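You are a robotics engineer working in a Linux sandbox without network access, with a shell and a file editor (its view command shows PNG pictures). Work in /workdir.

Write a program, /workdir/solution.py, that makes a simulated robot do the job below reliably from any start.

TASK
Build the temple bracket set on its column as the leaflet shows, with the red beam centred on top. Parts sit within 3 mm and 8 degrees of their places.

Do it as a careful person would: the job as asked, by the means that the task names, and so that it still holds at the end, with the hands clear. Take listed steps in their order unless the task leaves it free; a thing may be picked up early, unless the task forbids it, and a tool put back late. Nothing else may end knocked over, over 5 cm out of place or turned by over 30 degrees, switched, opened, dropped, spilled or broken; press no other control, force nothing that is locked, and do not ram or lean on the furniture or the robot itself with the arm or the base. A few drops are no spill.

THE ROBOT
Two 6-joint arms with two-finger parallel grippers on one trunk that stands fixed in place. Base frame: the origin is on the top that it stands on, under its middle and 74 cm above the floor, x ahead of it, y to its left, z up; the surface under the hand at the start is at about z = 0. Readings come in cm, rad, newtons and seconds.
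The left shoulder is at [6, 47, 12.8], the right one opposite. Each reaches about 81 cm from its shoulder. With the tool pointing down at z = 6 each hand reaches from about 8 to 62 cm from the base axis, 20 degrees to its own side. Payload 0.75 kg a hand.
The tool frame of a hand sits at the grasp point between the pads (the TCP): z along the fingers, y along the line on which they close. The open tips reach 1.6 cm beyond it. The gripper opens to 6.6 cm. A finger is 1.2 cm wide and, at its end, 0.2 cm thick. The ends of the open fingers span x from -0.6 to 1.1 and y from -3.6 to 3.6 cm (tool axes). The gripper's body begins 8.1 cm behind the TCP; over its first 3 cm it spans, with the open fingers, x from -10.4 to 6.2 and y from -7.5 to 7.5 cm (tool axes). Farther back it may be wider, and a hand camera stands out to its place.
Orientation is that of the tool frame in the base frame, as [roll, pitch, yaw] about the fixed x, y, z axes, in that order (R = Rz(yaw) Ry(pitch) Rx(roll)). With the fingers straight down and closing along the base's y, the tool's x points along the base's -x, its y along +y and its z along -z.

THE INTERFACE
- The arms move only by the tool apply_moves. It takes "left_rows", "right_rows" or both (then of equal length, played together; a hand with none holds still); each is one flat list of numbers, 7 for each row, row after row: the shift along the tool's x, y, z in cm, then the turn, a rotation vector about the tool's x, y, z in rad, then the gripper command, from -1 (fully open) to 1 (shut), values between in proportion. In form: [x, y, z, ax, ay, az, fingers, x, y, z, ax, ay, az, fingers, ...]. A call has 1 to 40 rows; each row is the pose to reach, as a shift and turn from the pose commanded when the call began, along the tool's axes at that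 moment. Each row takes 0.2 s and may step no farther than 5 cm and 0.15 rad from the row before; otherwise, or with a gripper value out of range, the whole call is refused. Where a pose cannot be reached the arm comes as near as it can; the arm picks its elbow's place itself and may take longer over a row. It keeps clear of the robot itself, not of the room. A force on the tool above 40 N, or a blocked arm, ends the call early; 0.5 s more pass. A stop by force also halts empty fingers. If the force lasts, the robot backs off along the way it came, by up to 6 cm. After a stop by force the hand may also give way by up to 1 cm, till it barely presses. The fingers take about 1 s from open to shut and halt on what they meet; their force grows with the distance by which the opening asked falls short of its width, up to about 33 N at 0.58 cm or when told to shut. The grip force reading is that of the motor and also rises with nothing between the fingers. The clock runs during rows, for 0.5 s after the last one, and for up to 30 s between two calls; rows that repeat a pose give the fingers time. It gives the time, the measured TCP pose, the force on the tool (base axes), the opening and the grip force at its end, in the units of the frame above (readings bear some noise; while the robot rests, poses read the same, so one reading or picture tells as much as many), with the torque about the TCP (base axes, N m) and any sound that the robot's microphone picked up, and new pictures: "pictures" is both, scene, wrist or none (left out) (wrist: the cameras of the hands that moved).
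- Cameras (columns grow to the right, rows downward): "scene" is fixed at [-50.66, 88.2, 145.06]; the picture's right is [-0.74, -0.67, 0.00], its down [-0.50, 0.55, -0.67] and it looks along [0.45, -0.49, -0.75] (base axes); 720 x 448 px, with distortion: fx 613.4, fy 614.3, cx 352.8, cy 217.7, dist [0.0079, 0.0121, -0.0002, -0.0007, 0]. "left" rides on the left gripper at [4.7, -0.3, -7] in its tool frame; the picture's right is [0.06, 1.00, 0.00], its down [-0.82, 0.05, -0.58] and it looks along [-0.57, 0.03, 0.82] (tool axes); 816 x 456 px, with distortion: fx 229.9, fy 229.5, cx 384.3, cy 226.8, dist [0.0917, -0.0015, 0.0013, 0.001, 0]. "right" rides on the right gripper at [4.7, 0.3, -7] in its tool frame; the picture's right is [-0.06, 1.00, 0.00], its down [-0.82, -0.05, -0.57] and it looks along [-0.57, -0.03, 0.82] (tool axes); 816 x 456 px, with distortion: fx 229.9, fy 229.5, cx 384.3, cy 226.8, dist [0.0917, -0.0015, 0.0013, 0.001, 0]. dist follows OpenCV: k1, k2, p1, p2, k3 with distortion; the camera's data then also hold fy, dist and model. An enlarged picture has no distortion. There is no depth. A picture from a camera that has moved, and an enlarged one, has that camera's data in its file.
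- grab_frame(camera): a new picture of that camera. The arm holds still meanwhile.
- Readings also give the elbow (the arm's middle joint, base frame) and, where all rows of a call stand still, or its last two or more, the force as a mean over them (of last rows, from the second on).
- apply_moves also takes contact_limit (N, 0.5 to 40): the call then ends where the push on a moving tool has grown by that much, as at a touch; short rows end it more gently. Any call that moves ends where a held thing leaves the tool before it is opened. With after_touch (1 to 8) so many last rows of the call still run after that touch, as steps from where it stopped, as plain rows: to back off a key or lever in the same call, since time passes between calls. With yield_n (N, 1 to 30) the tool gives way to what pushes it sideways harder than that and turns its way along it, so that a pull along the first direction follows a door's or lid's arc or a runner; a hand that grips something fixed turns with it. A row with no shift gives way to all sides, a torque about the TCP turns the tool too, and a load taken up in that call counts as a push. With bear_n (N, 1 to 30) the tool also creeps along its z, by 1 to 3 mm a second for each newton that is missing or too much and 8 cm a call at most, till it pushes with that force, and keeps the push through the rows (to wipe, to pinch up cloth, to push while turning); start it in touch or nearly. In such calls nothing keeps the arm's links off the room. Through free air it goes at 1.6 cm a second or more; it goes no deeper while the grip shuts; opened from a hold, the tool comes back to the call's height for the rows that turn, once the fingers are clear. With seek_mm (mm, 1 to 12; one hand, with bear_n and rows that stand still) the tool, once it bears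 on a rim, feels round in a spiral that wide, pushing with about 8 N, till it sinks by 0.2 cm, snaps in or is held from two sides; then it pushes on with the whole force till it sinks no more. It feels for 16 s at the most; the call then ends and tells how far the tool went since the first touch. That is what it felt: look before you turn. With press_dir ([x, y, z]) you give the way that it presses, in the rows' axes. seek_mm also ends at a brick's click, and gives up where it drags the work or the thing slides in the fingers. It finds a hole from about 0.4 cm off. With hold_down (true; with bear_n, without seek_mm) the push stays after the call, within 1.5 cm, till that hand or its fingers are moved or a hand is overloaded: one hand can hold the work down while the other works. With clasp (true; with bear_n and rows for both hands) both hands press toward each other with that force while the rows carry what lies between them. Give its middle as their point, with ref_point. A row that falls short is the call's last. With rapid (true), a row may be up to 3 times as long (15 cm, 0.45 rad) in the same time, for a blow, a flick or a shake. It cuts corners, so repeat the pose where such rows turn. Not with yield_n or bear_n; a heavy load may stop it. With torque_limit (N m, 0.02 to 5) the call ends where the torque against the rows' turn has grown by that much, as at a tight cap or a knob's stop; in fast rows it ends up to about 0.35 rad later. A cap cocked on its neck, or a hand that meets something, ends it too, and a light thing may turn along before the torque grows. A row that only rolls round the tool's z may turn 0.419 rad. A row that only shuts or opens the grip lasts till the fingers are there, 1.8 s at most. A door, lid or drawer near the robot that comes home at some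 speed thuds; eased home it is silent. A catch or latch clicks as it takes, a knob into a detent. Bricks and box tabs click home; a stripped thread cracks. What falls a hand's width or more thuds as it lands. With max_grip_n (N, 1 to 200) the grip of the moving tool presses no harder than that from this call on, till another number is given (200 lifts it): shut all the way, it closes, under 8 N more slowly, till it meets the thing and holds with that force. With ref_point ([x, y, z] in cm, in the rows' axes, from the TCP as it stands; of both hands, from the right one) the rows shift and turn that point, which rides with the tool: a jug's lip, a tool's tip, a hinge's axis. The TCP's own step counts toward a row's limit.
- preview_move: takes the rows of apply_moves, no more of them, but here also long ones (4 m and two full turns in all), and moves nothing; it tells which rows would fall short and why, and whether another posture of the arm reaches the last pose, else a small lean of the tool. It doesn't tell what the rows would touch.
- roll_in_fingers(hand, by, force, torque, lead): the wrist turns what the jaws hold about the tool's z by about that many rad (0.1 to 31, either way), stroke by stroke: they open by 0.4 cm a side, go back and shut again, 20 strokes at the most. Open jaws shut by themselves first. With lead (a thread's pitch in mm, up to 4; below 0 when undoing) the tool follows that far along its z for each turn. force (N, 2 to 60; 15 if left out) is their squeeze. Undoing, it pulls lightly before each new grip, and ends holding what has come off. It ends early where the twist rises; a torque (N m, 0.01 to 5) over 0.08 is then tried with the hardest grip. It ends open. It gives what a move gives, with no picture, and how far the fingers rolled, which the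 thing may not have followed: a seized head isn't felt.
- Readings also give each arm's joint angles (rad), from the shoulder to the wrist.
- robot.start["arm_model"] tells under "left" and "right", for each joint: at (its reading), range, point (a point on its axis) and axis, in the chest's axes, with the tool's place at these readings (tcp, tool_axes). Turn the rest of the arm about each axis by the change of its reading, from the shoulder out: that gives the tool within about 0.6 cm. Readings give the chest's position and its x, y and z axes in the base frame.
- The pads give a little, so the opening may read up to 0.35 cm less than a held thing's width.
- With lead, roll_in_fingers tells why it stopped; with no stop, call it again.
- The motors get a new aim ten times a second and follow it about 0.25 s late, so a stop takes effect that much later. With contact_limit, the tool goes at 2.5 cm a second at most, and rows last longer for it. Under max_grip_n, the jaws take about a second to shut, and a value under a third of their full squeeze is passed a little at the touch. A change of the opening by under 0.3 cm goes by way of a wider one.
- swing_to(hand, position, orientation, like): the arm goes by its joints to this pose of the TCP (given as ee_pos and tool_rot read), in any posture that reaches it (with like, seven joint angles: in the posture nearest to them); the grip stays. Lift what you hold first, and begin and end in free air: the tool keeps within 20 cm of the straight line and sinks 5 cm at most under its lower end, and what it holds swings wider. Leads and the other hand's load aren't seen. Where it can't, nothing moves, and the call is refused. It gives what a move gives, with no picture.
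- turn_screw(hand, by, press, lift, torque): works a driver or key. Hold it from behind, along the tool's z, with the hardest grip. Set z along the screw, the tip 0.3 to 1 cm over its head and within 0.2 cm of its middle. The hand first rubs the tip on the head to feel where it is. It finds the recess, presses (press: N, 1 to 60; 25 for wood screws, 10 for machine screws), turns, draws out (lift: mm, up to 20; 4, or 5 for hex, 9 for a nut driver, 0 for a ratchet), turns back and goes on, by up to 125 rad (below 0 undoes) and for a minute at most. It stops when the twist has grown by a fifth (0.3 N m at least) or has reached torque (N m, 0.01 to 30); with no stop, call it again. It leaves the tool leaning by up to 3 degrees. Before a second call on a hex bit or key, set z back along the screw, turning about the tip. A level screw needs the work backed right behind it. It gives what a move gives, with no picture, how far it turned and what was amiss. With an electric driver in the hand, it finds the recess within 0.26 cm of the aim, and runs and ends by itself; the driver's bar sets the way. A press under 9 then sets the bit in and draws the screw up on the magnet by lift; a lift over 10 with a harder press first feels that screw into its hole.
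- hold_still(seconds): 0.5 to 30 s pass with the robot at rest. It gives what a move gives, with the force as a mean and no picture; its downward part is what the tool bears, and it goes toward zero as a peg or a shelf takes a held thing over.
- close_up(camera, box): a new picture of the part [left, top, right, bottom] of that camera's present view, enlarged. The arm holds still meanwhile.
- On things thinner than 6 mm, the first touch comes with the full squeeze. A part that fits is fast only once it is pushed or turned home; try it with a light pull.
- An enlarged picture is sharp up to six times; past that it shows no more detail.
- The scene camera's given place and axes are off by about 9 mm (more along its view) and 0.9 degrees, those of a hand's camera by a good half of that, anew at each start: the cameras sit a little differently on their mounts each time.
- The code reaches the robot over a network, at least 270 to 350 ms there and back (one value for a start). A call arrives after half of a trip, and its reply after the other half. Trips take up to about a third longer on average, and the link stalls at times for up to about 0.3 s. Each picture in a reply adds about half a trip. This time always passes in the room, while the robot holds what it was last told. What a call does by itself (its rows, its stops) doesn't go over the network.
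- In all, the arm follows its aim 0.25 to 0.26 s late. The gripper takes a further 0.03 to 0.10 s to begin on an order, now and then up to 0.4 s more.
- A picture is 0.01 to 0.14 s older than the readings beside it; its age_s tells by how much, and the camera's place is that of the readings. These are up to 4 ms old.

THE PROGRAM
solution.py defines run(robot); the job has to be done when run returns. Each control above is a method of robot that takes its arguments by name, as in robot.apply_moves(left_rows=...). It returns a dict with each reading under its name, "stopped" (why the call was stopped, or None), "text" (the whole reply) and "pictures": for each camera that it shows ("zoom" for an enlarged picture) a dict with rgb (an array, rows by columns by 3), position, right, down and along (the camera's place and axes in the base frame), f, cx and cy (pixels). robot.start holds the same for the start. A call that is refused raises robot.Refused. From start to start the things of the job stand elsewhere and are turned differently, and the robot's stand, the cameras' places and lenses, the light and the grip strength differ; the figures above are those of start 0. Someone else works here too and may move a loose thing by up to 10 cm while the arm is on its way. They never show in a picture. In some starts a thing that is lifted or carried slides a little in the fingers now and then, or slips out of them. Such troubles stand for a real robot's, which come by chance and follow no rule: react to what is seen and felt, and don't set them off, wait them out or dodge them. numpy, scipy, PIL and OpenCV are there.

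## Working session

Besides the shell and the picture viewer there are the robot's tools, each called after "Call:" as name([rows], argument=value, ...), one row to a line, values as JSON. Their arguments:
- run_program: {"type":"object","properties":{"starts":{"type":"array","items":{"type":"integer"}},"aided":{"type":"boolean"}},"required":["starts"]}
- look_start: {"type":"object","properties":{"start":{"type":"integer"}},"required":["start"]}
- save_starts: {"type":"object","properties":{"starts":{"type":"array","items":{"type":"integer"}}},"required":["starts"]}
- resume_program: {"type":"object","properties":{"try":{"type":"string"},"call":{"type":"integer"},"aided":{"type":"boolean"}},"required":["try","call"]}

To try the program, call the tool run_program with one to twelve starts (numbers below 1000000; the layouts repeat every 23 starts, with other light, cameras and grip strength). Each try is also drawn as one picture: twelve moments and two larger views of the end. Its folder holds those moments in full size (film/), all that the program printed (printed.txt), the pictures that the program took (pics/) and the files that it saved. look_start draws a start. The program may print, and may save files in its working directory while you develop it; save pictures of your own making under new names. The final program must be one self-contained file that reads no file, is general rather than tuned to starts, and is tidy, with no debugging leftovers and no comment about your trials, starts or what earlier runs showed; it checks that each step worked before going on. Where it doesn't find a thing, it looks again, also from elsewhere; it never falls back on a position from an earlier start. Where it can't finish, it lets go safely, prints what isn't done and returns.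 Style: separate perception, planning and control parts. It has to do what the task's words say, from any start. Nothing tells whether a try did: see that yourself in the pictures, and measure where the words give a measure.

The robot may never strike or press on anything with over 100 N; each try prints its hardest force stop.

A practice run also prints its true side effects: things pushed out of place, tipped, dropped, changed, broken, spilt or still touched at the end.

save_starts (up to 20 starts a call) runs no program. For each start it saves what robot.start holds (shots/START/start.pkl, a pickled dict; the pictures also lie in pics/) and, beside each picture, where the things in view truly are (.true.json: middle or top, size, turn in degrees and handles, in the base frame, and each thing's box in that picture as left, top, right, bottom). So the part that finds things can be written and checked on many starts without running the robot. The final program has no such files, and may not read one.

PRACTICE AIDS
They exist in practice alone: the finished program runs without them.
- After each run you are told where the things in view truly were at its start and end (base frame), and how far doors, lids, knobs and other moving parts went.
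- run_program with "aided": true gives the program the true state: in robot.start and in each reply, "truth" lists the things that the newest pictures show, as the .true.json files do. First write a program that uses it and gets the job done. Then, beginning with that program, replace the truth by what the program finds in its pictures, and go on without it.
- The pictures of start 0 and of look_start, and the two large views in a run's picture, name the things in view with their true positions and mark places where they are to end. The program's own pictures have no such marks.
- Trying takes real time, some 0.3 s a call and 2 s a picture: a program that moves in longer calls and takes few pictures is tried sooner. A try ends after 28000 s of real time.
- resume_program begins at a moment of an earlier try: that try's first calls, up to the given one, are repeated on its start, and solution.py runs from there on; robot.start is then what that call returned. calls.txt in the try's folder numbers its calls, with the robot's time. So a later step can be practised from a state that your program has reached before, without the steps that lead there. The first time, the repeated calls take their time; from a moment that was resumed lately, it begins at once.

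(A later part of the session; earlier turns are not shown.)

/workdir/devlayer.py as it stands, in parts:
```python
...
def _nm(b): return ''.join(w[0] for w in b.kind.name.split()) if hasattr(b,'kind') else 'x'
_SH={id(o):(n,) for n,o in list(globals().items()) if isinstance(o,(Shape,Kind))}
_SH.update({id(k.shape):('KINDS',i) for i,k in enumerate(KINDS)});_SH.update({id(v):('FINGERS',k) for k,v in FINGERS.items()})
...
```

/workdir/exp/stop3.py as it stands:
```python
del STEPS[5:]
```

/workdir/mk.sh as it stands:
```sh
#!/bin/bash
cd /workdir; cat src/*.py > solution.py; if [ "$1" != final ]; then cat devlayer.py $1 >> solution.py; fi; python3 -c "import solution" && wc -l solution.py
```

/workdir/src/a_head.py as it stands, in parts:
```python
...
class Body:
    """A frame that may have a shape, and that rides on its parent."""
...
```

```bash
cd /workdir && cat src/g_plan.py src/h_arm.py
```

```text
# ======================================================================
# Planning: clearance and paths
# ======================================================================

TABLE = Body(block((-50, 150), (-200, 200), (-20, 0)))
MAST = Body(Shape([Solid(round_taper([(5.5, 0), (5, 6)])), Solid(round_taper([(3.5, 6), (3.5, 100)]))]))
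BASE_SHAPE = Shape([Solid(round_taper([(10.5, 0), (10.5, 1.5)])), Solid(round_taper([(7, 0), (7, 8), (5.5, 16)]))])
BASES = [Body(BASE_SHAPE, pose(SHOULDER[side] * (1, 1, 0))) for side in SIDES]
HAND_SHAPE = Shape([Solid(cuboid(*box)) for box in HAND_BOXES])
LINK_SHAPE = block((-3.2, 3.2), (-4.2, 4.2), (-2, 33))


def grid(box, spacing):
    return cuboid(*(np.linspace(low, high, int((high - low) / spacing) + 2) for low, high in box))


HAND_POINTS = np.array([point for box in HAND_BOXES for point in grid(box, 3.2)])


def finger_points(opening):
    sections = [(1.6, -0.3, 0.8, 0.2), (0.7, -0.55, 0.9, 0.55), (-0.2, -0.87, 1.07, 0.97),
                (-1.5, -1.4, 1.4, 1.55), (-3, -2.1, 2.1, 2.1), (-5, -2.9, 2.9, 2.3)]
    return np.array([(x, side * (opening / 2 + y), z) for z, back, front, outer in sections
                     for x in (back, front) for y in (0, outer) for side in (-1, 1)])


def link_bodies(side, joints):
    """The upper arm and the forearm."""
    waist = rot_z(joints[0])
    return [Body(LINK_SHAPE, pose(SHOULDER[side], waist @ rot_y(joints[1] + BEND))),
            Body(LINK_SHAPE, pose(links(side, [joints])[0][0], waist @ rot_y(joints[1] + joints[2])))]


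def carry_all(frames, points):
    frames = np.asarray(frames)
    return points @ frames[:, :3, :3].transpose(0, 2, 1) + frames[:, None, :3, 3]


def clearance(points, obstacles, limit=4.0):
    flat = points.reshape(-1, 3)
    result = np.full(len(flat), limit)
    for body in obstacles:
        result = np.minimum(result, body.shape.distance(carry(inverse(body.pose), flat), limit))
    return result.reshape(points.shape[:-1])


def arm_clearance(arm, joints, points, obstacles):
    """For rows of joint angles: the clearance of points on the tool, and then that of the forearm."""
    elbows, wrists, tools = links(arm.side, joints)
    tools[:, :3, 3] += arm.error[:3]
    tools[:, :3, :3] = rot(arm.error[3:]) @ tools[:, :3, :3]
    spots = carry_all(tools, points)
    upper = (elbows - SHOULDER[arm.side])[:, None] / UPPER_ARM
    from_shoulder = spots - SHOULDER[arm.side]
    beside = from_shoulder - upper * np.clip((from_shoulder * upper).sum(-1, keepdims=True), 0, UPPER_ARM)
    forearm = elbows[:, None] + np.linspace(0, 1, 7)[:, None] * (wrists - elbows)[:, None]
    return np.c_[np.minimum(clearance(spots, obstacles), length(beside) - 2.5),
                 clearance(forearm, obstacles, 8.0).min(1) - 4]


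def densify(path, step):
    """Joint angles along a path, no more than the step apart."""
    return np.concatenate([path[:1]] + [np.linspace(start, end, int(np.abs(end - start).max() / step) + 2)[1:]
                                        for start, end in zip(path, path[1:])])


def detour(side, start, goal, share, boldness):
    """A random posture above the way from start to goal."""
    shares = np.clip(share + RANDOM.normal(0, 0.35 * boldness, 6), -0.2, 1.2)
    joints = start + shares * (goal - start)
    tool = shifted(tool_at(side, joints), RANDOM.uniform(0, 22) * UP)
    outward = rot_z(joints[0])[:, 0]
    for _ in range(30):
        tool = shifted(tool, -outward * (stretch(side, tool) > 57.5))
    return np.clip(np.r_[joints_for(side, tool)[:5], joints[5]], LOWEST, HIGHEST)


def find_path(arm, goal, obstacles):
    """Joint angles that lead to the goal well clear of everything, or None."""
    start, points = arm.joints, arm.outline_points()
    ends = carry_all(links(arm.side, [start, goal])[2], np.r_[points, [[0, 0, -HAND]]])
    end_gaps = arm_clearance(arm, [start, goal], points, obstacles)

    def shortfall(joints):
        spots = carry_all(links(arm.side, joints)[2], np.r_[points, [[0, 0, -HAND]]])
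        needed = np.minimum(0.75 * end_gaps, end_gaps - 0.2)[:, None] + 0.12 * length(spots - ends[:, None])
        return (np.minimum(needed.min(0), 3.5) - arm_clearance(arm, joints, points, obstacles)).max()

    def effort(path):
        return length(np.diff(path, axis=0) * (1.6, 1.6, 1.2, 1, 1, 0.8)).sum()

    least, best = 1.5, None
    for boldness in (0.2, 0.6, 1.0, 1.5, 2.0):
        paths = [np.array([start, detour(arm.side, start, goal, 0.15, boldness),
                           detour(arm.side, start, goal, 0.85, boldness), goal]) for _ in range(24)]
        for path in sorted([np.array([start, goal])] + paths, key=effort):
            lack = shortfall(densify(path, 0.3))
            if lack < least:
                lack = shortfall(densify(path, 0.05))
            if lack <= 0:
                return path
            if lack < least:
                least, best = lack, path
    return best


# ======================================================================
# Planning: grasps, seats and places to pass a part on
# ======================================================================

PAD = np.array([0.25, 0, 1.0])  # the middle of the pads' grip, in the tool's frame
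HOPELESS = 100.0


@dataclass(eq=False)
class Grasp:
    tool: np.ndarray  # in the part's frame
    width: float
    cost: float
    builds: bool  # whether the camera sees enough of the joint to build with it


def grasps_of(kind):
    """Grips are (turn of the hand, place along the part, height, width, cost, fit for building)."""
    if kind is SMALL_BLOCK:
        grips = [(0, 0, 1.6, 3.1, 0, True), (np.pi / 2, 0, 1.0, 3.1, 4, True)]
    elif kind is LARGE_BLOCK:
        grips = [(0, 0, 1.6, 5.7, 0, True), (np.pi / 2, 0, 1.6, 5.7, 0, True)]
    else:
        building = {SHORT_REDDISH: [(2.1, 2.15, 0.3), (4.0, 1.7, 0)], SHORT_BLACK: [(2.1, 2.15, 0), (4.0, 1.7, 0.3)],
                    LONG_REDDISH: [(2.3, 1.6, 0)], LONG_BLACK: [(2.5, 1.7, 0), (3.4, 1.8, 0.3)],
                    BEAM: [(2.8, 1.2, 0)]}[kind]
        grips = [(0, along, height, 1.8, cost, True) for along, height, cost in building]
        grips += [(0, along, 1.3 if kind is BEAM else 1.6, 1.8, (along / 4) ** 2, False)
                  for along in (-6.5, -4, -2.2, 4.5, 6.5) if abs(along) < kind.shape.high[0] - 2.4]
    return [Grasp(upright(0, 0, 0, turn + flip) @ pose((along, 0, height), rot_y(lean) @ DOWN) @ pose(-PAD),
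                  width, cost + (lean / 0.4) ** 2, builds)
            for turn, along, height, width, cost, builds in grips
            for flip in (0, np.pi) for lean in np.radians(np.arange(-40, 41, 10))]


GRASPS = {kind: grasps_of(kind) for kind in KINDS if kind is not COLUMN}


def pose_costs(arm, tools, openings, obstacles, rise):
    """How awkward each tool pose is, if the hand also has to get to that much above it."""
    costs = np.full(len(tools), HOPELESS)
    readings = [arm.reading_for(tool) for tool in tools]
    spans = np.array([stretch(arm.side, shifted(reading, rise * UP)) for reading in readings])
    for opening in set(openings):
        chosen = np.flatnonzero((spans < 59.6) & (np.array(openings) == opening))
        if not chosen.size:
            continue
        joints = np.array([joints_for(arm.side, readings[index]) for index in chosen])
        room = np.minimum(joints - LOWEST, HIGHEST - joints).min(1)
        points = np.r_[finger_points(opening), HAND_POINTS]
        doubt = np.minimum(0.1 + 0.075 * np.r_[length(points - (0, 0, 1.6)), HAND], 1)
        gap = (arm_clearance(arm, joints, points, obstacles) / doubt).min(1)
        costs[chosen] = (4 * ramp(spans[chosen], 56, 59.6) ** 2 + 5 * ramp(room, 0.2, 0) ** 2
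                         + 12 * ramp(gap, 3, 0) ** 3 + HOPELESS * ((room < 0) | (gap < 0)))
    return costs


def pick_options(arm, kind, frame, obstacles, rolls=(0,)):
    """For each grasp: the cost of taking the part with it, and the tool's pose for that.

    Beside a wall the hand may come in rolled; the part then rights itself between the pads.
    """
    grasps = GRASPS[kind]
    tools = [frame @ grasp.tool @ pose(PAD, rot_x(roll)) @ pose(-PAD) for roll in rolls for grasp in grasps]
    openings = [min(grasp.width + 1.2, FULL_OPENING) for grasp in grasps] * len(rolls)
    costs = pose_costs(arm, tools, openings, obstacles, 2.5).reshape(len(rolls), -1)
    costs += 14 * np.abs(rolls)[:, None] + [grasp.cost for grasp in grasps]
    return costs.min(0), [tools[roll * len(grasps) + index] for index, roll in enumerate(costs.argmin(0))]


def alike_poses(kind, frame):
    return [frame @ upright(0, 0, 0, turn) for turn in np.arange(0, 6.2, kind.period)]


def place_costs(arm, kind, frame, grasps, obstacles, rise):
    """Costs of setting a part down, for each of the alike poses and each grasp."""
    tools = [target @ grasp.tool for target in alike_poses(kind, frame) for grasp in grasps]
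    openings = [grasp.width + 0.6 for grasp in grasps] * (len(tools) // len(grasps))
    return pose_costs(arm, tools, openings, obstacles, rise).reshape(-1, len(grasps))


def seat_of(step, built):
    """Where a step's part fits the parts built so far as they really sit."""
    def implied(number):
        return built[number].pose @ inverse(STEPS[number].place) @ step.place

    nominal = implied(0)
    offset = offset_from(implied(step.base), nominal)
    if step.kind is SMALL_BLOCK:
        return moved(nominal, np.r_[nominal[:3, :3] @ offset[:3], 0, 0, offset[5]])
    if step.across:
        along = np.array([(inverse(step.place) @ STEPS[number].place)[0, 3] for number in step.across])
        aside = np.array([offset_from(built[number].pose, nominal)[1] for number in step.across])
        offset[1] = aside.mean()
        offset[5] = (along @ aside + offset[5]) / (along @ along + 1)
    if step.along:
        offset[0] = np.mean([offset_from(built[number].pose, nominal)[0] for number in step.along])
    return nominal @ upright(*offset[:3], offset[5] - np.clip(offset[5], -0.003, 0.003))


@dataclass
class Move:
    """A part is taken by an arm, and then built in or, if there is a spot, set down there."""
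    cost: float
    arm: object
    part: Part
    grasp: Grasp
    tool: np.ndarray  # in the part's frame, as the hand comes in
    spot: np.ndarray = None


class Planner:
    """Chooses how a part gets to its seat, given what stands where."""

    def __init__(self, arms, fixed, parts, kind, seat):
        self.arms, self.fixed, self.parts, self.kind, self.seat = arms, fixed, parts, kind, seat
        grasps = GRASPS[kind]
        unfit = np.array([HOPELESS * (not grasp.builds) for grasp in grasps])
        self.building = {arm: place_costs(arm, kind, seat, grasps, fixed, 4.5).min(0) + unfit for arm in arms}

    def around(self, part):
        return self.fixed + [other for other in self.parts if other is not part]

    def plan(self, parts, whim):
        """The best move for any one of the parts. The whim stirs the costs, to try other ways."""
        takings = {}
        for part, arm in itertools.product(parts, self.arms):
            costs, tools = pick_options(arm, self.kind, part.pose, self.around(part))
            if 4 < costs.min() < 1.1 * HOPELESS:
                costs, tools = pick_options(arm, self.kind, part.pose, self.around(part), (0, -0.17, 0.17, -0.34, 0.34))
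            takings[part, arm] = costs + whim * RANDOM.random(len(costs)), tools
        direct = min((self.cheapest(part, arm, *taking, self.building[arm]) for (part, arm), taking in takings.items()),
                     key=lambda move: move.cost)
        floor = min(costs.min() for costs, _ in takings.values()) + min(map(min, self.building.values()))
        if direct.cost < floor + 6:
            return direct
        part = min(takings, key=lambda key: takings[key][0].min())[0]
        relays = self.relays(part, {arm: takings[part, arm] for arm in self.arms}, whim)
        return min([direct, *relays], key=lambda move: move.cost)

    def cheapest(self, part, arm, costs, tools, further, spot=None):
        index = np.argmin(costs + further)
        return Move((costs + further)[index], arm, part, GRASPS[self.kind][index],
                    inverse(part.pose) @ tools[index], spot)

    def relays(self, part, takings, whim):
        """Moves to free spots from which the part can be built in."""
        around = self.around(part)
        givers = [arm for arm, (costs, _) in takings.items() if costs.min() < HOPELESS]
        for crowding, spot in self.free_spots(around, givers) if givers else []:
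            options = {arm: pick_options(arm, self.kind, spot, around)[0] for arm in self.arms}
            onward = min((options[arm] + self.building[arm]).min() for arm in self.arms)
            for arm in givers if onward < HOPELESS else []:
                setting = place_costs(arm, self.kind, spot, GRASPS[self.kind], around, 4).min(0)
                yield self.cheapest(part, arm, *takings[arm],
                                    setting + onward + crowding + 3 + whim * RANDOM.random(), spot)

    def free_spots(self, around, givers, count=30):
        """Varied poses on the table, with room around them and near to a giver and a builder."""
        shape = self.kind.shape
        spots = np.array([upright(x, y, 0, yaw) for x in np.arange(8, 54, 2.5) for y in np.arange(-45, 25, 2.5)
                          for yaw in np.arange(0, self.kind.period - 0.01, np.pi / 12)])
        footprint = np.array(grid([*zip(shape.low[:2], shape.high[:2]), (1.5, 1.5)], 2.5))[::2]
        gaps = clearance(carry_all(spots, footprint), [body for body in around if body is not TABLE]).min(1)
        crowding = 4 * ramp(gaps, 4, 1) ** 2 + HOPELESS * (gaps < 1.2)

        def strain(arm):
            away = spots[:, :2, 3] - SHOULDER[arm.side][:2]
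            lengthwise = np.abs((away * spots[:, :2, 0]).sum(1)) / length(away)
            return (np.maximum(length(away) - 47 - 6 * lengthwise, 0) / 5) ** 2 + 4 * ramp(length(away), 32, 18)

        rank = (crowding + np.min([strain(arm) for arm in givers], axis=0)
                + np.min([strain(arm) + self.building[arm].min() for arm in self.arms], axis=0))
        order = np.argsort(rank + RANDOM.random(len(rank)))[:count]
        return [(crowding[index], spots[index]) for index in order if rank[index] < HOPELESS]


# ======================================================================
# Control: one arm
# ======================================================================

GRIP_FORCE = 14


class Setback(Exception):
    """Something did not go as planned; the job goes on from what is seen then."""


def camera_pose(data):
    axes = np.array([data["right"], data["down"], data["along"]]).T
    return pose(data["position"], Rotation.from_matrix(axes).as_matrix())


def enlarged(robot, name, camera, box):
    reply = robot.close_up(camera=name, box=[float(edge) for edge in box])
    return Picture(reply["pictures"]["zoom"], camera)


class Arm:
    """Moves one hand. It works in true poses, which pictures keep apart from the read ones.

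    Friction holds each joint until its command leads by a certain angle, so commands are given
    that lead, and joints that are to stay are commanded to the middle of that dead band.
    """

    def __init__(self, robot, side):
        self.robot, self.side = robot, side
        self.command = self.reading = self.pose_in(robot.start)
        self.tool = Body(HAND_SHAPE, self.reading)
        lens = robot.start["pictures"][side]
        self.camera = Body(None, inverse(self.reading) @ camera_pose(lens), self.tool)
        self.full_view = Picture(lens, self.camera)
        self.fingers = [Body(shape, parent=self.tool) for shape in FINGERS.values()]
        self.width = FULL_OPENING
        self.slack = np.zeros(6)  # how far each joint's dead band lies off its model
        self.travelled = 100.0  # since the hand's pose was last seen
        self.errors_seen = []
        self.held = None
        self.take_in(robot.start)

    def pose_in(self, reply):
        angles = reply[f"{self.side}_tool_rot"]
        return pose(reply[f"{self.side}_ee_pos"], Rotation.from_euler("xyz", angles).as_matrix())

    def take_in(self, reply):
        error, before = self.error, self.reading
        self.reading = self.pose_in(reply)
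        self.tool.local = moved(self.reading, error)
        self.travelled += length(difference(self.reading, before) * (1, 1, 1, 15, 15, 15))
        self.opening = reply[f"{self.side}_opening"]
        for side, finger in zip(FINGERS, self.fingers):
            finger.local = pose((0, side * self.opening / 2, 0))

    @property
    def error(self):
        return difference(self.tool.local, self.reading)

    @property
    def joints(self):
        return joints_for(self.side, self.reading)

    @property
    def doubt(self):
        """The likely error of the hand's pose."""
        return np.repeat([min(0.05 + 0.025 * self.travelled, 0.6), min(0.004 + 0.0015 * self.travelled, 0.03)], 3)

    def confirm(self):
        """Notes that a picture has just shown where the hand is."""
        self.travelled = 0.0
        self.errors_seen.append((self.reading, self.error))

    def expect_error_at(self, target):
        """Takes on the error last seen in poses like this one."""
        if self.errors_seen:
            poses, errors = zip(*self.errors_seen)
            unlike = np.array([length(difference(target, seen) * (1, 1, 1, 8, 8, 3)) for seen in poses])
            weights = np.exp((unlike.min() - unlike) / 4) * np.linspace(0.1, 1, len(poses))
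            self.tool.local = moved(self.reading, np.average(errors, axis=0, weights=weights))

    def reading_for(self, target):
        return moved(target, -self.error)

    def bodies(self):
        return [self.tool, *self.fingers, *link_bodies(self.side, self.joints)]

    def outline_points(self):
        points = [finger_points(max(self.opening, self.width)), HAND_POINTS]
        if self.held:
            points.append(carry(self.held.local, grid(zip(self.held.shape.low, self.held.shape.high), 3.3)))
        return np.concatenate(points)

    def look(self, top=0.0, bottom=0.66):
        """A picture of a band of the hand camera's view."""
        width, height = self.full_view.size
        half = (bottom - top) * width / 2
        middle = np.clip(self.full_view.centre[0], half, width - half)
        return enlarged(self.robot, self.side, self.camera,
                        [middle - half, top * height, middle + half, bottom * height])

    def lead(self, joints, way):
        """How far the command must lead each joint to move it that way, or to leave it (way 0)."""
        reach = UPPER_ARM * np.sin(joints[1] + BEND) + FOREARM * np.sin(joints[1] + joints[2])
        band = np.array([2.7, max(0.42 * reach, 9), 7, 4.3, 4.7, 3]) / 1000
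        return self.slack + band * (way - np.array([0, 0.9, 0, 0, 0, 0]))

    def send(self, commands, **options):
        grip = 1 - 2 * self.width / FULL_OPENING
        for first in range(0, len(commands), 40):
            batch = commands[first:first + 40]
            rows = [float(value) for command in batch for value in (*offset_from(command, self.command), grip)]
            reply = self.robot.apply_moves(**{f"{self.side}_rows": rows}, **options)
            self.command = batch[-1]
            self.take_in(reply)
            if reply["stopped"]:
                self.command, self.slack = self.reading, np.zeros(6)
                raise Setback(f"the {self.side} arm was stopped: {reply['stopped']}")

    def learn_slack(self, before, way, gain):
        lag = joints_for(self.side, self.command) - self.joints
        surprise = lag - self.lead(self.joints, way)
        followed = ((self.joints - before) * way > 0.002) | (surprise * way > 0)
        self.slack += np.clip(gain * surprise * followed, -0.02 * gain ** 2, 0.02 * gain ** 2)

    def follow(self, path, pace):
        """Goes along rows of joint angles at the given number of cm a row."""
        aims = [joints_for(self.side, self.command)]
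        for start, end in zip(path, path[1:]):
            way = np.clip((end - start) / 0.002, -1, 1)
            aims += [start + self.lead(start, way), end + self.lead(end, way)]
        commands = [self.command]
        for leg in (aims[:2], aims[1:]):
            poses = links(self.side, densify(np.array(leg), 0.006))[2]
            for here, following in zip(poses, poses[1:]):
                step = difference(following, commands[-1])
                if length(step[:3]) > pace or length(step[3:]) > 0.14:
                    commands.append(here)
            commands.append(poses[-1])
        self.send(commands[1:])
        self.learn_slack(path[-2], way, 0.6)

    def slide_to(self, target, pace=1.5):
        """Moves the hand straight to a pose."""
        step = difference(self.reading_for(target), self.reading)
        shares = np.linspace(0, 1, int(length(step[:3]) / 3) + 2)
        path = [joints_for(self.side, moved(self.reading, share * step)) for share in shares]
        if np.abs(np.diff(path, axis=0)).max() > 1.5:
            raise Setback(f"the {self.side} wrist is at its limit")
        self.follow(np.maximum(path, (-4, -4, BEND + 0.12, -4, -4, -4)), pace)

    def travel_to(self, target, obstacles):
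        self.expect_error_at(target)
        path = find_path(self, joints_for(self.side, self.reading_for(target)), obstacles)
        if path is None:
            raise Setback(f"no free way for the {self.side} arm")
        self.follow(path, 4.5)
        if length(target[:3, 3] - self.tool.pose[:3, 3]) > 2.5:
            raise Setback(f"the {self.side} arm fell short")

    def nudge(self, target, point, tolerance):
        """A fine move of a point that rides on the hand. Each joint that moves lands a little
        at random, so only those move that do more good than harm."""
        joints = self.joints
        there = carry(target @ inverse(self.tool.pose), point)
        wanted = np.r_[there - point, difference(target, self.tool.pose)[3:]] / tolerance
        anchor = pose(carry(inverse(self.tool.pose), point))
        poses = links(self.side, np.r_[[joints], joints + 1e-4 * np.eye(6)])[2] @ anchor
        effect = np.array([difference(other, poses[0]) / tolerance for other in poses[1:]]).T / 1e-4
        scatter = ((effect * (0.0008, 0.0015, 0.0015, 0.0015, 0.0015, 0.002)) ** 2).sum(0)
        options = []
        for chosen in itertools.product((0, 1), repeat=6):
            turn = np.linalg.solve((effect * chosen).T @ (effect * chosen) + 300 * np.eye(6), (effect * chosen).T @ wanted)
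            options.append((((effect @ turn - wanted) ** 2).sum() + 300 * turn @ turn + scatter @ chosen, turn))
        turn = min(options, key=lambda option: option[0])[1]
        aims = np.array([joints_for(self.side, self.command), joints + turn + self.lead(joints, np.sign(turn))])
        self.send(list(links(self.side, densify(aims, 0.03)[1:])[2]))
        self.learn_slack(joints, np.sign(turn), 0.3)

    def set_fingers(self, width):
        self.width = min(width, FULL_OPENING)
        self.send([self.command], max_grip_n=GRIP_FORCE)
```

```bash
cd /workdir && cat src/i_watch.py src/j_build.py
```

```text
# ======================================================================
# Perception: keeping track of the bench
# ======================================================================

NEEDED = {kind: sum(step.kind is kind for step in STEPS) for kind in KINDS}
BENCH_LOW, BENCH_HIGH = np.array([0.0, -84.0]), np.array([76.0, 42.0])

# Likely errors along and about a part's own axes.
UNKNOWN_SEAT = np.array([0.15, 0.1, 0.25, 0.04, 0.04, 0.05])
SLIPPED = np.array([0.5, 0.1, 0.4, 0.03, 0.15, 0.04])


def play_of(kind):
    """How far a part can shift once it is built in."""
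    if kind is LARGE_BLOCK:
        return np.array([0.03, 0.03, 0.01, 0.006, 0.006, 0.02])
    if kind is SMALL_BLOCK:
        return np.array([0.03, 0.03, 0.015, 0.006, 0.006, 0.04])
    return np.array([0.08, 0.04, 0.015, 0.008, 0.008, 0.012])


class Bench:
    """What stands where, as the cameras show it."""

    def __init__(self, robot, arms):
        self.robot, self.arms = robot, arms
        lens = robot.start["pictures"]["scene"]
        self.scene = Body(None, camera_pose(lens))
        self.scene_view = Picture(lens, self.scene)
        self.loose, self.built, self.room = [], [], []

    def fixed(self):
        return [TABLE, MAST, *BASES, *self.room, *self.built]

    def missing(self):
        present = [part.kind for part in self.loose + self.built]
        return [kind for kind in KINDS if present.count(kind) < NEEDED[kind]]

    def scene_picture(self, points):
        pixels = np.clip(self.scene_view.project(np.array(points)), 0, self.scene_view.size)
        return enlarged(self.robot, "scene", self.scene, [*pixels.min(0), *pixels.max(0)])

    def robot_bodies(self):
        return [MAST, *BASES, *(body for arm in self.arms for body in arm.bodies())]

    def survey(self):
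        """Finds the loose parts anew with the scene camera."""
        found = []
        kinds = [kind for kind in KINDS if sum(part.kind is kind for part in self.built) < NEEDED[kind]]
        for first in np.linspace(BENCH_LOW[1], BENCH_HIGH[1] - 42, 4):
            picture = self.scene_picture(cuboid((BENCH_LOW[0], BENCH_HIGH[0]), (first, first + 42), [0]))
            low, high = (BENCH_LOW[0], first - 8), (BENCH_HIGH[0], first + 50)
            found += find_parts(picture, kinds, low, high, covers=self.robot_bodies() + self.built)
        self.loose = []
        for part, sureness in sorted(found, key=lambda entry: -entry[1]):
            if sureness > 0.65 and part.kind in self.missing() and not any(
                    overlap(part, other) for other in self.loose + self.built):
                self.loose.append(part)

    def measure_room(self):
        picture = self.scene_picture(cuboid((20, 75), (-90, 30), [0]))
        outermost = min(carry(part.pose, part.shape.corners)[:, 1].min() for part in self.loose + self.built)
        leaflet = find_leaflet(picture)
        behind = Body(block((0, 30), (-150, 150), (-1, 150)), pose((leaflet.pose[0, 3] + 19.5, 0, 0)))
        self.room = [find_wall(picture, 1, min(outermost - 1.5, SHOULDER["right"][1] - 9), -95, (20, 70)),
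                     leaflet, behind]

    def recentre(self, arm):
        """Shifts all that the scene camera has placed so that it agrees with an arm's readings."""
        shift = -arm.error[:3] * (1, 1, 0)
        for body in [self.scene, arm.tool, *self.loose]:
            body.local = shifted(body.local, shift)
        arm.errors_seen.clear()
        arm.confirm()

    def calibrate(self, arm):
        """Finds where the hand's camera sits, from the outline of the fingers."""
        freedom = {arm.camera: np.array([0.3, 0.3, 0.5, 0.005, 0.005, 0.005])}
        matches = best_fit([arm.look(0.2, 0.75)], arm.fingers, freedom, tries=40, enough=1)
        return all(match.holds(0.75) for match in matches.values())

    def scan(self, arm, centre, radius, kinds, reach=4.0):
        """Looks for parts around a place with a hand's camera. Those that lie within reach of
        where they were known to be also tell where the hand is. Gives the parts seen."""
        picture = arm.look(0, 0.75)
        covers = arm.fingers + self.built
        doubt = np.array([0, 0, 0.6, 0.04, 0.04, 0])
        found = [entry for entry in find_parts(picture, kinds, centre[:2] - radius, centre[:2] + radius, doubt, covers)
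                 if entry[1] > 0.6]
        if not found:
            return []
        eye = arm.camera.pose[:3, 3]
        for part, _ in found:
            ray = carry(part.pose, 1.5 * UP) - eye
            part.local = upright(*(eye + ray * (1.5 - eye[2]) / ray[2])[:2], 0, yaw_of(part.pose))
            part.attach(arm.tool)
            part.attach(None)
        parts = [part for part, _ in found]
        freedom = {arm.tool: np.array([0.05, 0.05, 0.5, 0.035, 0.035, 0.005]), **{part: SLIDE for part in parts}}
        matches = best_fit([picture], parts, freedom, covers, tries=4)
        found = [(part, sureness) for part, sureness in found if matches[part].holds()]

        pairs = {}
        for part, old in sorted(itertools.product(dict(found), self.loose), key=lambda pair: apart(*pair)):
            if part.kind is old.kind and apart(part, old) < reach and part not in pairs and old not in pairs.values():
                pairs[part] = old
        if pairs:
            register([arm.tool, *parts], pairs)
            arm.confirm()
        seen = []
        for part, sureness in found:
            if part in pairs:
                pairs[part].local = part.local
                seen.append(pairs[part])
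            elif sureness > 0.8:
                seen.append(self.adopt(part, pairs.values()))
        return seen

    def adopt(self, part, confirmed):
        """Takes a part seen in a new place for a missing one, or else for the nearest of its kind."""
        others = [old for old in self.loose if old.kind is part.kind and old not in confirmed]
        if part.kind in self.missing():
            self.loose.append(part)
        elif others:
            moved_one = min(others, key=lambda old: apart(old, part))
            moved_one.local = part.local
            return moved_one
        return part

    def sight(self, arm, part):
        """Finds the hand's pose over a part that it is about to take."""
        if part.parent:
            return self.sight_structure(arm, part, {part: play_of(part.kind)})[part].holds()
        others = [other for other in self.loose if other is not part and apart(other, part) < 14]
        freedom = {arm.tool: arm.doubt, **{other: SLIDE for other in others}}
        picture = arm.look(0, 0.66)
        best_fit([picture], [part], {arm.tool: arm.doubt}, arm.fingers + self.built)
        good = fit([picture], [part, *others], {**freedom, arm.tool: arm.doubt / 2}, arm.fingers + self.built)[part].holds()
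        if good:
            arm.confirm()
        return good

    def sight_held(self, arm, picture):
        """Finds the held part's pose in the hand."""
        part = arm.held
        in_tool_axes = np.abs(np.kron(np.eye(2), part.local[:3, :3].T))
        if best_fit([picture], [part], {part: in_tool_axes @ SLIPPED / 4}, arm.fingers, 2, 0.6)[part].holds(0.55):
            return True
        return best_fit([picture], [part], {part: in_tool_axes @ SLIPPED}, arm.fingers, 12, 0.8)[part].holds(0.45)

    def sight_structure(self, arm, part, freedom, picture=None):
        """Finds the hand's pose at the structure, and that of a part on or over it."""
        freedom = {arm.tool: arm.doubt, **{old: play_of(old.kind) for old in self.built[1:]}, **freedom}
        matches = best_fit([picture or arm.look()], [*self.built, part], freedom, arm.fingers, 8, 0.8)
        if overall([matches[old] for old in self.built]).holds(0.55):
            arm.confirm()
        return matches


def apart(first, second):
    return length(first.pose[:2, 3] - second.pose[:2, 3])


def register(bodies, pairs):
    """Turns and shifts bodies together so that the new poses in the pairs agree with the old ones."""
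    turns = np.array([wrap(yaw_of(old.pose) - yaw_of(new.pose), new.kind.period) for new, old in pairs.items()])
    turns = turns[np.abs(turns) < 0.15]
    change = upright(0, 0, 0, np.median(turns) if turns.size else 0)
    change[:3, 3] = np.median([(old.pose - change @ new.pose)[:3, 3] for new, old in pairs.items()], axis=0)
    for body in bodies:
        body.local = change @ body.local


# ======================================================================
# Control: the job
# ======================================================================

REST = {"left": pose((34, 44, 26), DOWN), "right": pose((32, -42, 27), DOWN)}
LOOKOUTS = {"left": [(20, 26), (42, 26), (45, 12), (22, 8)],
            "right": [(20, -12), (42, -14), (24, -30), (45, -32), (45, -46), (28, -46)]}
IN_GRIP = np.array([0.06, 0.04, 0.05, 0.012, 0.025, 0.012])  # likely slip, in the tool's axes


def outlook(side, x, y, height):
    """A pose that looks down on a place, leaning outward as far as the reach demands."""
    heading = np.arctan2(y - SHOULDER[side][1], x - SHOULDER[side][0])
    for lean in np.arange(0, 1.0, 0.1):
        tool = pose((x, y, 0), rot_z(heading) @ rot_y(-lean) @ DOWN) @ pose((0, 0, -height / np.cos(lean)))
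        if stretch(side, tool) < 57:
            break
    return tool


def within_reach(arm, tool):
    """The pose, drawn in toward the shoulder if the arm cannot stretch so far."""
    inward = (SHOULDER[arm.side] - tool[:3, 3]) * (1, 1, 0)
    for _ in range(60):
        tool = shifted(tool, 0.3 * inward / length(inward) * (stretch(arm.side, arm.reading_for(tool)) > 59.7))
    return tool


class Builder:
    def __init__(self, robot):
        self.arms = [Arm(robot, side) for side in SIDES]
        self.bench = Bench(robot, self.arms)
        self.unsettled = None  # a part left on the structure that is not known to be in its place
        self.move = None

    # ---- getting about

    def obstacles(self, arm):
        others = [body for other in self.arms if other is not arm for body in other.bodies()]
        return self.bench.fixed() + self.bench.loose + others + [self.unsettled] * bool(self.unsettled)

    def park(self, arm):
        if length(difference(arm.tool.pose, REST[arm.side]) * (1, 1, 1, 10, 10, 10)) > 4:
            arm.travel_to(REST[arm.side], self.obstacles(arm))

    def go(self, arm, target):
        for other in self.arms:
            if other is not arm:
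                self.park(other)
        arm.expect_error_at(target)
        arm.travel_to(within_reach(arm, target), self.obstacles(arm))

    def nearest_arm(self, frame):
        return min(self.arms, key=lambda arm: length(frame[:3, 3] - SHOULDER[arm.side]))

    # ---- finding things

    def begin(self):
        for arm in self.arms:
            self.park(arm)
            if not self.bench.calibrate(arm):
                raise Setback(f"the {arm.side} camera does not show the fingers clearly")
        self.bench.survey()
        column = next((part for part in self.bench.loose if part.kind is COLUMN), None)
        if column:
            self.bench.measure_room()
            arm = self.nearest_arm(column.pose)
            self.go(arm, outlook(arm.side, *column.pose[:2, 3], 19))
            if self.bench.scan(arm, column.pose[:3, 3], 20, KINDS, 7):
                self.bench.recentre(arm)
        self.bench.measure_room()
        self.search()
        column = next((part for part in self.bench.loose if part.kind is COLUMN), None)
        if not column:
            raise Setback("the column is not to be seen")
        self.bench.loose.remove(column)
        self.bench.built.append(column)

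    def search(self):
        """Looks for missing parts with the hands' cameras."""
        for arm in self.arms:
            for x, y in LOOKOUTS[arm.side]:
                if self.bench.missing():
                    self.go(arm, outlook(arm.side, x, y, 23))
                    self.bench.scan(arm, np.array([x, y]), 22, KINDS)

    # ---- handling parts

    def take(self, move):
        arm, part = move.arm, move.part
        planned = part.pose
        arm.width = FULL_OPENING
        self.go(arm, shifted(planned @ move.tool @ pose((0, 0, -5)), 4 * UP))
        if not part.parent:
            near = [other.kind for other in self.bench.loose if apart(other, part) < 12]
            if part not in self.bench.scan(arm, planned[:3, 3], 16, [kind for kind in KINDS if kind in near]):
                self.bench.loose.remove(part)
                raise Setback(f"the {part.kind.name} is not where it was")
            part.local = min(alike_poses(part.kind, part.pose), key=lambda frame: abs(difference(frame, planned)[5]))
            if length(difference(part.pose, planned) * (1, 1, 1, 8, 8, 8)) > 2.5:
                raise Setback(f"the {part.kind.name} has moved")
        arm.width = min(move.grasp.width + 1.5, FULL_OPENING)
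        self.require_sight(arm, part) if part.parent else None
        arm.slide_to(shifted(part.pose @ move.tool, 2.6 * UP), 2.5)
        self.require_sight(arm, part)
        arm.slide_to(shifted(part.pose @ move.tool, 0.15 * UP))
        for _ in range(4):
            self.require_sight(arm, part)
            grip = carry(arm.tool.pose, PAD)
            miss = np.abs(carry(part.pose @ move.tool, PAD) - grip).max()
            if miss > 0.1:
                arm.nudge(part.pose @ move.tool, grip, np.array([0.04, 0.04, 0.06, 0.02, 0.02, 0.015]))
            if miss < 0.3:
                break
        self.close_on(arm, part, move)

    def require_sight(self, arm, part):
        if not self.bench.sight(arm, part):
            raise Setback(f"the {part.kind.name} does not show under the hand")

    def close_on(self, arm, part, move):
        seen = inverse(arm.tool.pose) @ part.pose
        arm.set_fingers(0)
        if abs(arm.opening - move.grasp.width + 0.1) > 0.4:
            arm.set_fingers(move.grasp.width + 1.5)
            raise Setback(f"the fingers did not close squarely on the {part.kind.name}")
        slip = difference(seen @ move.tool @ pose(PAD), pose(PAD)) * (1, 0, 1, 0, 1, 0)
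        from_structure = part.parent is not None
        part.attach(arm.tool)
        part.expected = part.local = moved(pose(PAD), slip) @ pose(-PAD) @ inverse(move.grasp.tool)
        arm.held, self.unsettled, self.move = part, None, move
        if not from_structure:
            self.bench.loose.remove(part)
            arm.slide_to(shifted(arm.tool.pose, 2.5 * UP))
            arm.slide_to(within_reach(arm, shifted(arm.tool.pose @ pose((0, 0, -1.5)), 2 * UP)), 3)

    def let_go(self, arm):
        part, arm.held = arm.held, None
        part.attach(None)
        arm.set_fingers(arm.opening + 0.9)
        return part

    def withdraw(self, arm, height):
        arm.slide_to(within_reach(arm, shifted(arm.tool.pose, 2 * UP)))
        arm.width = FULL_OPENING
        arm.slide_to(within_reach(arm, arm.tool.pose @ pose((0, 0, 2 - height))), 3)

    def best_alike(self, arm, frame, obstacles):
        """Which of the alike poses at a place the held part is best brought to."""
        arm.expect_error_at(frame @ inverse(arm.held.local))
        grasp = Grasp(inverse(arm.held.local), arm.opening, 0, True)
        return np.argmin(place_costs(arm, arm.held.kind, frame, [grasp], obstacles, 2))

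    def set_down(self, arm, spot):
        part = arm.held
        spot = alike_poses(part.kind, spot)[self.best_alike(arm, spot, self.bench.fixed() + self.bench.loose)]
        self.go(arm, shifted(spot, 5.5 * UP) @ inverse(part.local))
        if not self.bench.sight_held(arm, arm.look()):
            raise Setback(f"the {part.kind.name} does not show in the hand")
        arm.slide_to(shifted(spot, 1.2 * UP) @ inverse(part.local), 2)
        arm.slide_to(shifted(spot, -0.4 * UP) @ inverse(part.local), 0.6)
        self.let_go(arm)
        part.local = upright(*part.pose[:2, 3], 0, yaw_of(part.pose))
        self.bench.loose.append(part)
        self.withdraw(arm, 6)

    # ---- building

    def insert(self, arm, step):
        part, bench = arm.held, self.bench
        choice = self.best_alike(arm, seat_of(step, bench.built), bench.fixed())
        in_part_axes = np.abs(np.kron(np.eye(2), part.local[:3, :3].T))
        span = max(min(part.shape.high[0], 6), 2.5)
        tolerance = np.array([0.02, 0.02, 0.08, 0.07 / span, 0.07 / span, 0.025 / span])

        def seat():
            return alike_poses(step.kind, seat_of(step, bench.built))[choice]

        def above(height):
            return shifted(seat(), height * UP) @ inverse(part.local)

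        def observe(picture=None):
            matches = bench.sight_structure(arm, part, {part: in_part_axes @ IN_GRIP}, picture)
            if arm.travelled > 3 or not matches[part].holds(0.45):
                raise Setback(f"the {part.kind.name} and its seat do not show clearly")
            return offset_from(part.pose, seat())

        self.go(arm, above(step.entry + 4))
        picture = arm.look()
        if not bench.sight_held(arm, picture):
            raise Setback(f"the {part.kind.name} does not show in the hand")
        if np.abs(offset_from(part.local, part.expected) / (in_part_axes @ IN_GRIP)).max() > 3:
            part.expected = part.local
        observe(picture)
        arm.slide_to(above(step.entry + 0.9))
        stuck, last = 0, np.inf
        for _ in range(25):
            offset = observe()
            height = offset[2]
            miss = max(abs(offset[0]), abs(offset[1]) + span * abs(offset[5]) / 2)
            stuck = stuck + 1 if last < step.entry + 0.1 and height > last - 0.08 else 0
            last = height
            if height < 0.2 or stuck >= 2:
                break
            if height > step.entry - 0.2 and (miss > 0.06 or height > step.entry + 0.55):
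                aim = step.entry + 0.25
            else:
                aim = max(height - 0.6, 0.03)
            arm.nudge(above(aim), part.pose[:3, 3], tolerance)
        if height > step.entry - 0.35:
            arm.slide_to(above(step.entry + 2))
            raise Setback(f"the {part.kind.name} does not go in")
        target = seat()
        self.unsettled = self.let_go(arm)
        part.local = target @ upright(*offset[:2], 0, offset[5])
        part.attach(bench.built[step.base])
        self.withdraw(arm, 3.5 if part.kind.material == WOOD else 7)
        return self.inspect(arm, step)

    def inspect(self, arm, step):
        """Checks that the part just left on the structure sits in its place."""
        part, bench = self.unsettled, self.bench
        if not bench.sight_structure(arm, part, {part: UNKNOWN_SEAT})[part].holds(0.55):
            self.unsettled = None
            raise Setback(f"the {part.kind.name} does not show on the structure")
        seat = seat_of(step, bench.built)
        offset = min((offset_from(frame, seat) for frame in alike_poses(part.kind, part.pose)),
                     key=lambda offset: abs(offset[5]))
        if (np.abs(offset) > (0.2, 0.2, 0.25, 0.08, 0.08, 0.12)).any():
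            return False
        part.expected = part.local = inverse(part.parent.pose) @ seat @ upright(*offset[:2], 0, offset[5])
        bench.built.append(part)
        self.unsettled = None
        return True

    def advance(self, step, whim):
        """Does the next thing that the step needs. Tells whether the step is done."""
        bench = self.bench
        holder = next((arm for arm in self.arms if arm.held), None)
        if holder and self.move.spot is None:
            return self.insert(holder, step)
        if holder:
            self.set_down(holder, self.move.spot)
            return False
        parts = [self.unsettled] if self.unsettled else [part for part in bench.loose if part.kind is step.kind]
        if not parts:
            for arm in self.arms:
                self.park(arm)
            bench.survey()
            self.search()
            if not any(part.kind is step.kind for part in bench.loose):
                raise Setback(f"no {step.kind.name} is to be seen")
            return False
        move = Planner(self.arms, bench.fixed(), bench.loose, step.kind, seat_of(step, bench.built)).plan(parts, whim)
        if move.cost >= HOPELESS:
            raise Setback(f"the {step.kind.name} cannot be brought to its place")
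        self.take(move)
        return False

    def recover(self):
        for arm in self.arms:
            if arm.held and arm.opening < self.move.grasp.width - 0.6:
                arm.held = None
            if not arm.held and arm.tool.pose[2, 3] < 6:
                arm.slide_to(within_reach(arm, shifted(arm.tool.pose, 4 * UP)))

    def build(self):
        self.begin()
        setbacks = 0
        while len(self.bench.built) < len(STEPS) and setbacks < 4:
            try:
                if self.advance(STEPS[len(self.bench.built)], 1.5 * setbacks):
                    setbacks = 0
            except Setback as setback:
                print(setback)
                setbacks += 1
                self.recover()
        for arm in self.arms:
            self.park(arm)


def run(robot):
    Builder(robot).build()
```

```bash
cd /workdir && python3 - <<'E'
s=open('devlayer.py').read()
s=s.replace("if isinstance(o,(Shape,Kind))}","if isinstance(o,(Shape,Kind)) or (isinstance(o,type) and o.__module__==Body.__module__)}")
open('devlayer.py','w').write(s)
E
cat show.py; ./mk.sh exp/stop3.py
```

```text
"""show.py run [cols width] items: N = fit after, -N = fit before, fN = find, pN = picture"""
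from dev import *
R=Run(sys.argv[1]);ims=[]
for x in sys.argv[4:]:
    n=len(ims)
    if x[0]=='f': a,k,r=R.find(int(x[1:]));ims.append(draw(a[0],[p for p,_ in r]))
    elif x[0]=='p': ims.append(cv2.imread(R.files[int(x[1:])]))
    else:
        a,k=R.fit(abs(int(x)),x[0]!='-');ims+=[draw(p,a[1],a[3] if len(a)>3 else (),spacing=6) for p in a[0]]
    for im in ims[n:]: cv2.putText(im,x,(4,22),0,.8,(0,255,255),2)
mont(ims,'v/a.png',int(sys.argv[2]),int(sys.argv[3]) or None)
1843 solution.py
```

Call:
run_program(starts=[2,13])

```text
start 2: the program ran to its end; ended at 263 s after 189 calls; force stops 0; side effects: none; picture: runs/010_start2/film.png
truly, at the start (base frame, cm): stone-footed column middle [38.2, -31.9, 4.5], turned 92.0 degrees; large bearing block middle [25.0, -21.3, 1.8], turned -164.0 degrees; short reddish arm middle [14.0, -10.3, 1.6], turned -110.0 degrees; short black arm middle [31.1, 7.8, 1.6], turned -139.0 degrees; long reddish arm middle [51.1, 6.3, 1.6], turned 67.0 degrees; long black arm middle [49.0, -26.9, 1.6], turned 75.0 degrees; small bearing block middle [38.1, -20.0, 1.2], turned 23.0 degrees; small bearing block middle [46.2, -49.7, 1.2], turned -174.0 degrees; small bearing block middle [44.4, -61.0, 1.2], turned -113.0 degrees; small bearing block middle [16.6, -33.1, 1.2], turned 167.0 degrees; small bearing block middle [40.1, -50.9, 1.2], turned 154.0 degrees; small bearing block middle [30.9, -73.2, 1.2], turned 83.0 degrees; small bearing block middle [25.6, -34.4, 1.2], turned 160.0 degrees; eave beam middle [27.1, -59.6, 1.2], turned 18.0 degrees; lattice panel middle [39.8, 38.0, 6.5], turned 0.0 degrees; arch panel middle [39.8, 33.6, 6.5], turned 0.0 degrees
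truly, at the end (base frame, cm): stone-footed column middle [38.2, -31.9, 4.5], turned 92.0 degrees; large bearing block middle [38.2, -31.9, 9.6], turned -89.0 degrees; short reddish arm middle [38.3, -31.9, 11.4], turned -89.0 degrees; short black arm middle [38.3, -31.8, 11.4], turned -179.0 degrees; long reddish arm middle [51.1, 6.3, 1.6], turned 67.0 degrees; long black arm middle [49.0, -26.9, 1.6], turned 75.0 degrees; small bearing block middle [38.1, -20.0, 1.2], turned 23.0 degrees; small bearing block middle [46.2, -49.7, 1.2], turned -174.0 degrees; small bearing block middle [33.0, -31.9, 13.6], turned 1.0 degrees; small bearing block middle [16.6, -33.1, 1.2], turned 167.0 degrees; small bearing block middle [40.1, -50.9, 1.2], turned 154.0 degrees; small bearing block middle [30.9, -73.2, 1.2], turned 83.0 degrees; small bearing block middle [25.6, -34.4, 1.2], turned 160.0 degrees; eave beam middle [27.1, -59.6, 1.2], turned 18.0 degrees; lattice panel middle [39.8, 38.0, 6.5], turned 0.0 degrees; arch panel middle [39.8, 33.6, 6.5], turned 0.0 degrees
the large block does not go in
the short black arm is not where it was

start 13: the program ran to its end; ended at 169 s after 125 calls; force stops 0; side effects: none; picture: runs/010_start13/film.png
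truly, at the start (base frame, cm): stone-footed column middle [18.1, -8.0, 4.5], turned -27.0 degrees; large bearing block middle [14.7, 7.6, 1.8], turned 6.0 degrees; short reddish arm middle [28.8, 11.7, 1.6], turned -61.0 degrees; short black arm middle [9.7, 22.2, 1.6], turned 175.0 degrees; long reddish arm middle [48.5, 21.6, 1.6], turned 121.0 degrees; long black arm middle [34.0, -12.8, 1.6], turned 102.0 degrees; small bearing block middle [34.4, -41.3, 1.2], turned -31.0 degrees; small bearing block middle [46.9, -20.4, 1.2], turned -71.0 degrees; small bearing block middle [26.9, -38.0, 1.2], turned 6.0 degrees; small bearing block middle [32.0, -55.6, 1.2], turned -30.0 degrees; small bearing block middle [25.3, -24.0, 1.2], turned 70.0 degrees; small bearing block middle [32.3, -31.1, 1.2], turned -144.0 degrees; small bearing block middle [43.0, -10.9, 1.2], turned 43.0 degrees; eave beam middle [43.7, -47.9, 1.2], turned 107.0 degrees; arch panel middle [39.8, 48.6, 6.5], turned 0.0 degrees; lattice panel middle [39.8, 44.2, 6.5], turned 0.0 degrees
truly, at the end (base frame, cm): stone-footed column middle [18.1, -8.0, 4.5], turned -27.0 degrees; large bearing block middle [18.2, -8.0, 9.6], turned 153.0 degrees; short reddish arm middle [36.6, 7.3, 1.6], turned -64.0 degrees; short black arm middle [9.7, 22.2, 1.6], turned 175.0 degrees; long reddish arm middle [48.5, 21.6, 1.6], turned 121.0 degrees; long black arm middle [34.0, -12.8, 1.6], turned 102.0 degrees; small bearing block middle [34.4, -41.3, 1.2], turned -31.0 degrees; small bearing block middle [46.9, -20.4, 1.2], turned -71.0 degrees; small bearing block middle [26.9, -38.0, 1.2], turned 6.0 degrees; small bearing block middle [32.0, -55.6, 1.2], turned -30.0 degrees; small bearing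 block middle [25.3, -24.0, 1.2], turned 70.0 degrees; small bearing block middle [32.3, -31.1, 1.2], turned -144.0 degrees; small bearing block middle [43.0, -10.9, 1.2], turned 43.0 degrees; eave beam middle [43.7, -47.9, 1.2], turned 107.0 degrees; arch panel middle [39.8, 48.6, 6.5], turned 0.0 degrees; lattice panel middle [39.8, 44.2, 6.5], turned 0.0 degrees
the large block does not go in
the large block and its seat do not show clearly
the short reddish arm does not show under the hand
the short reddish arm has moved
the short reddish arm is not where it was
the short reddish arm has moved
```

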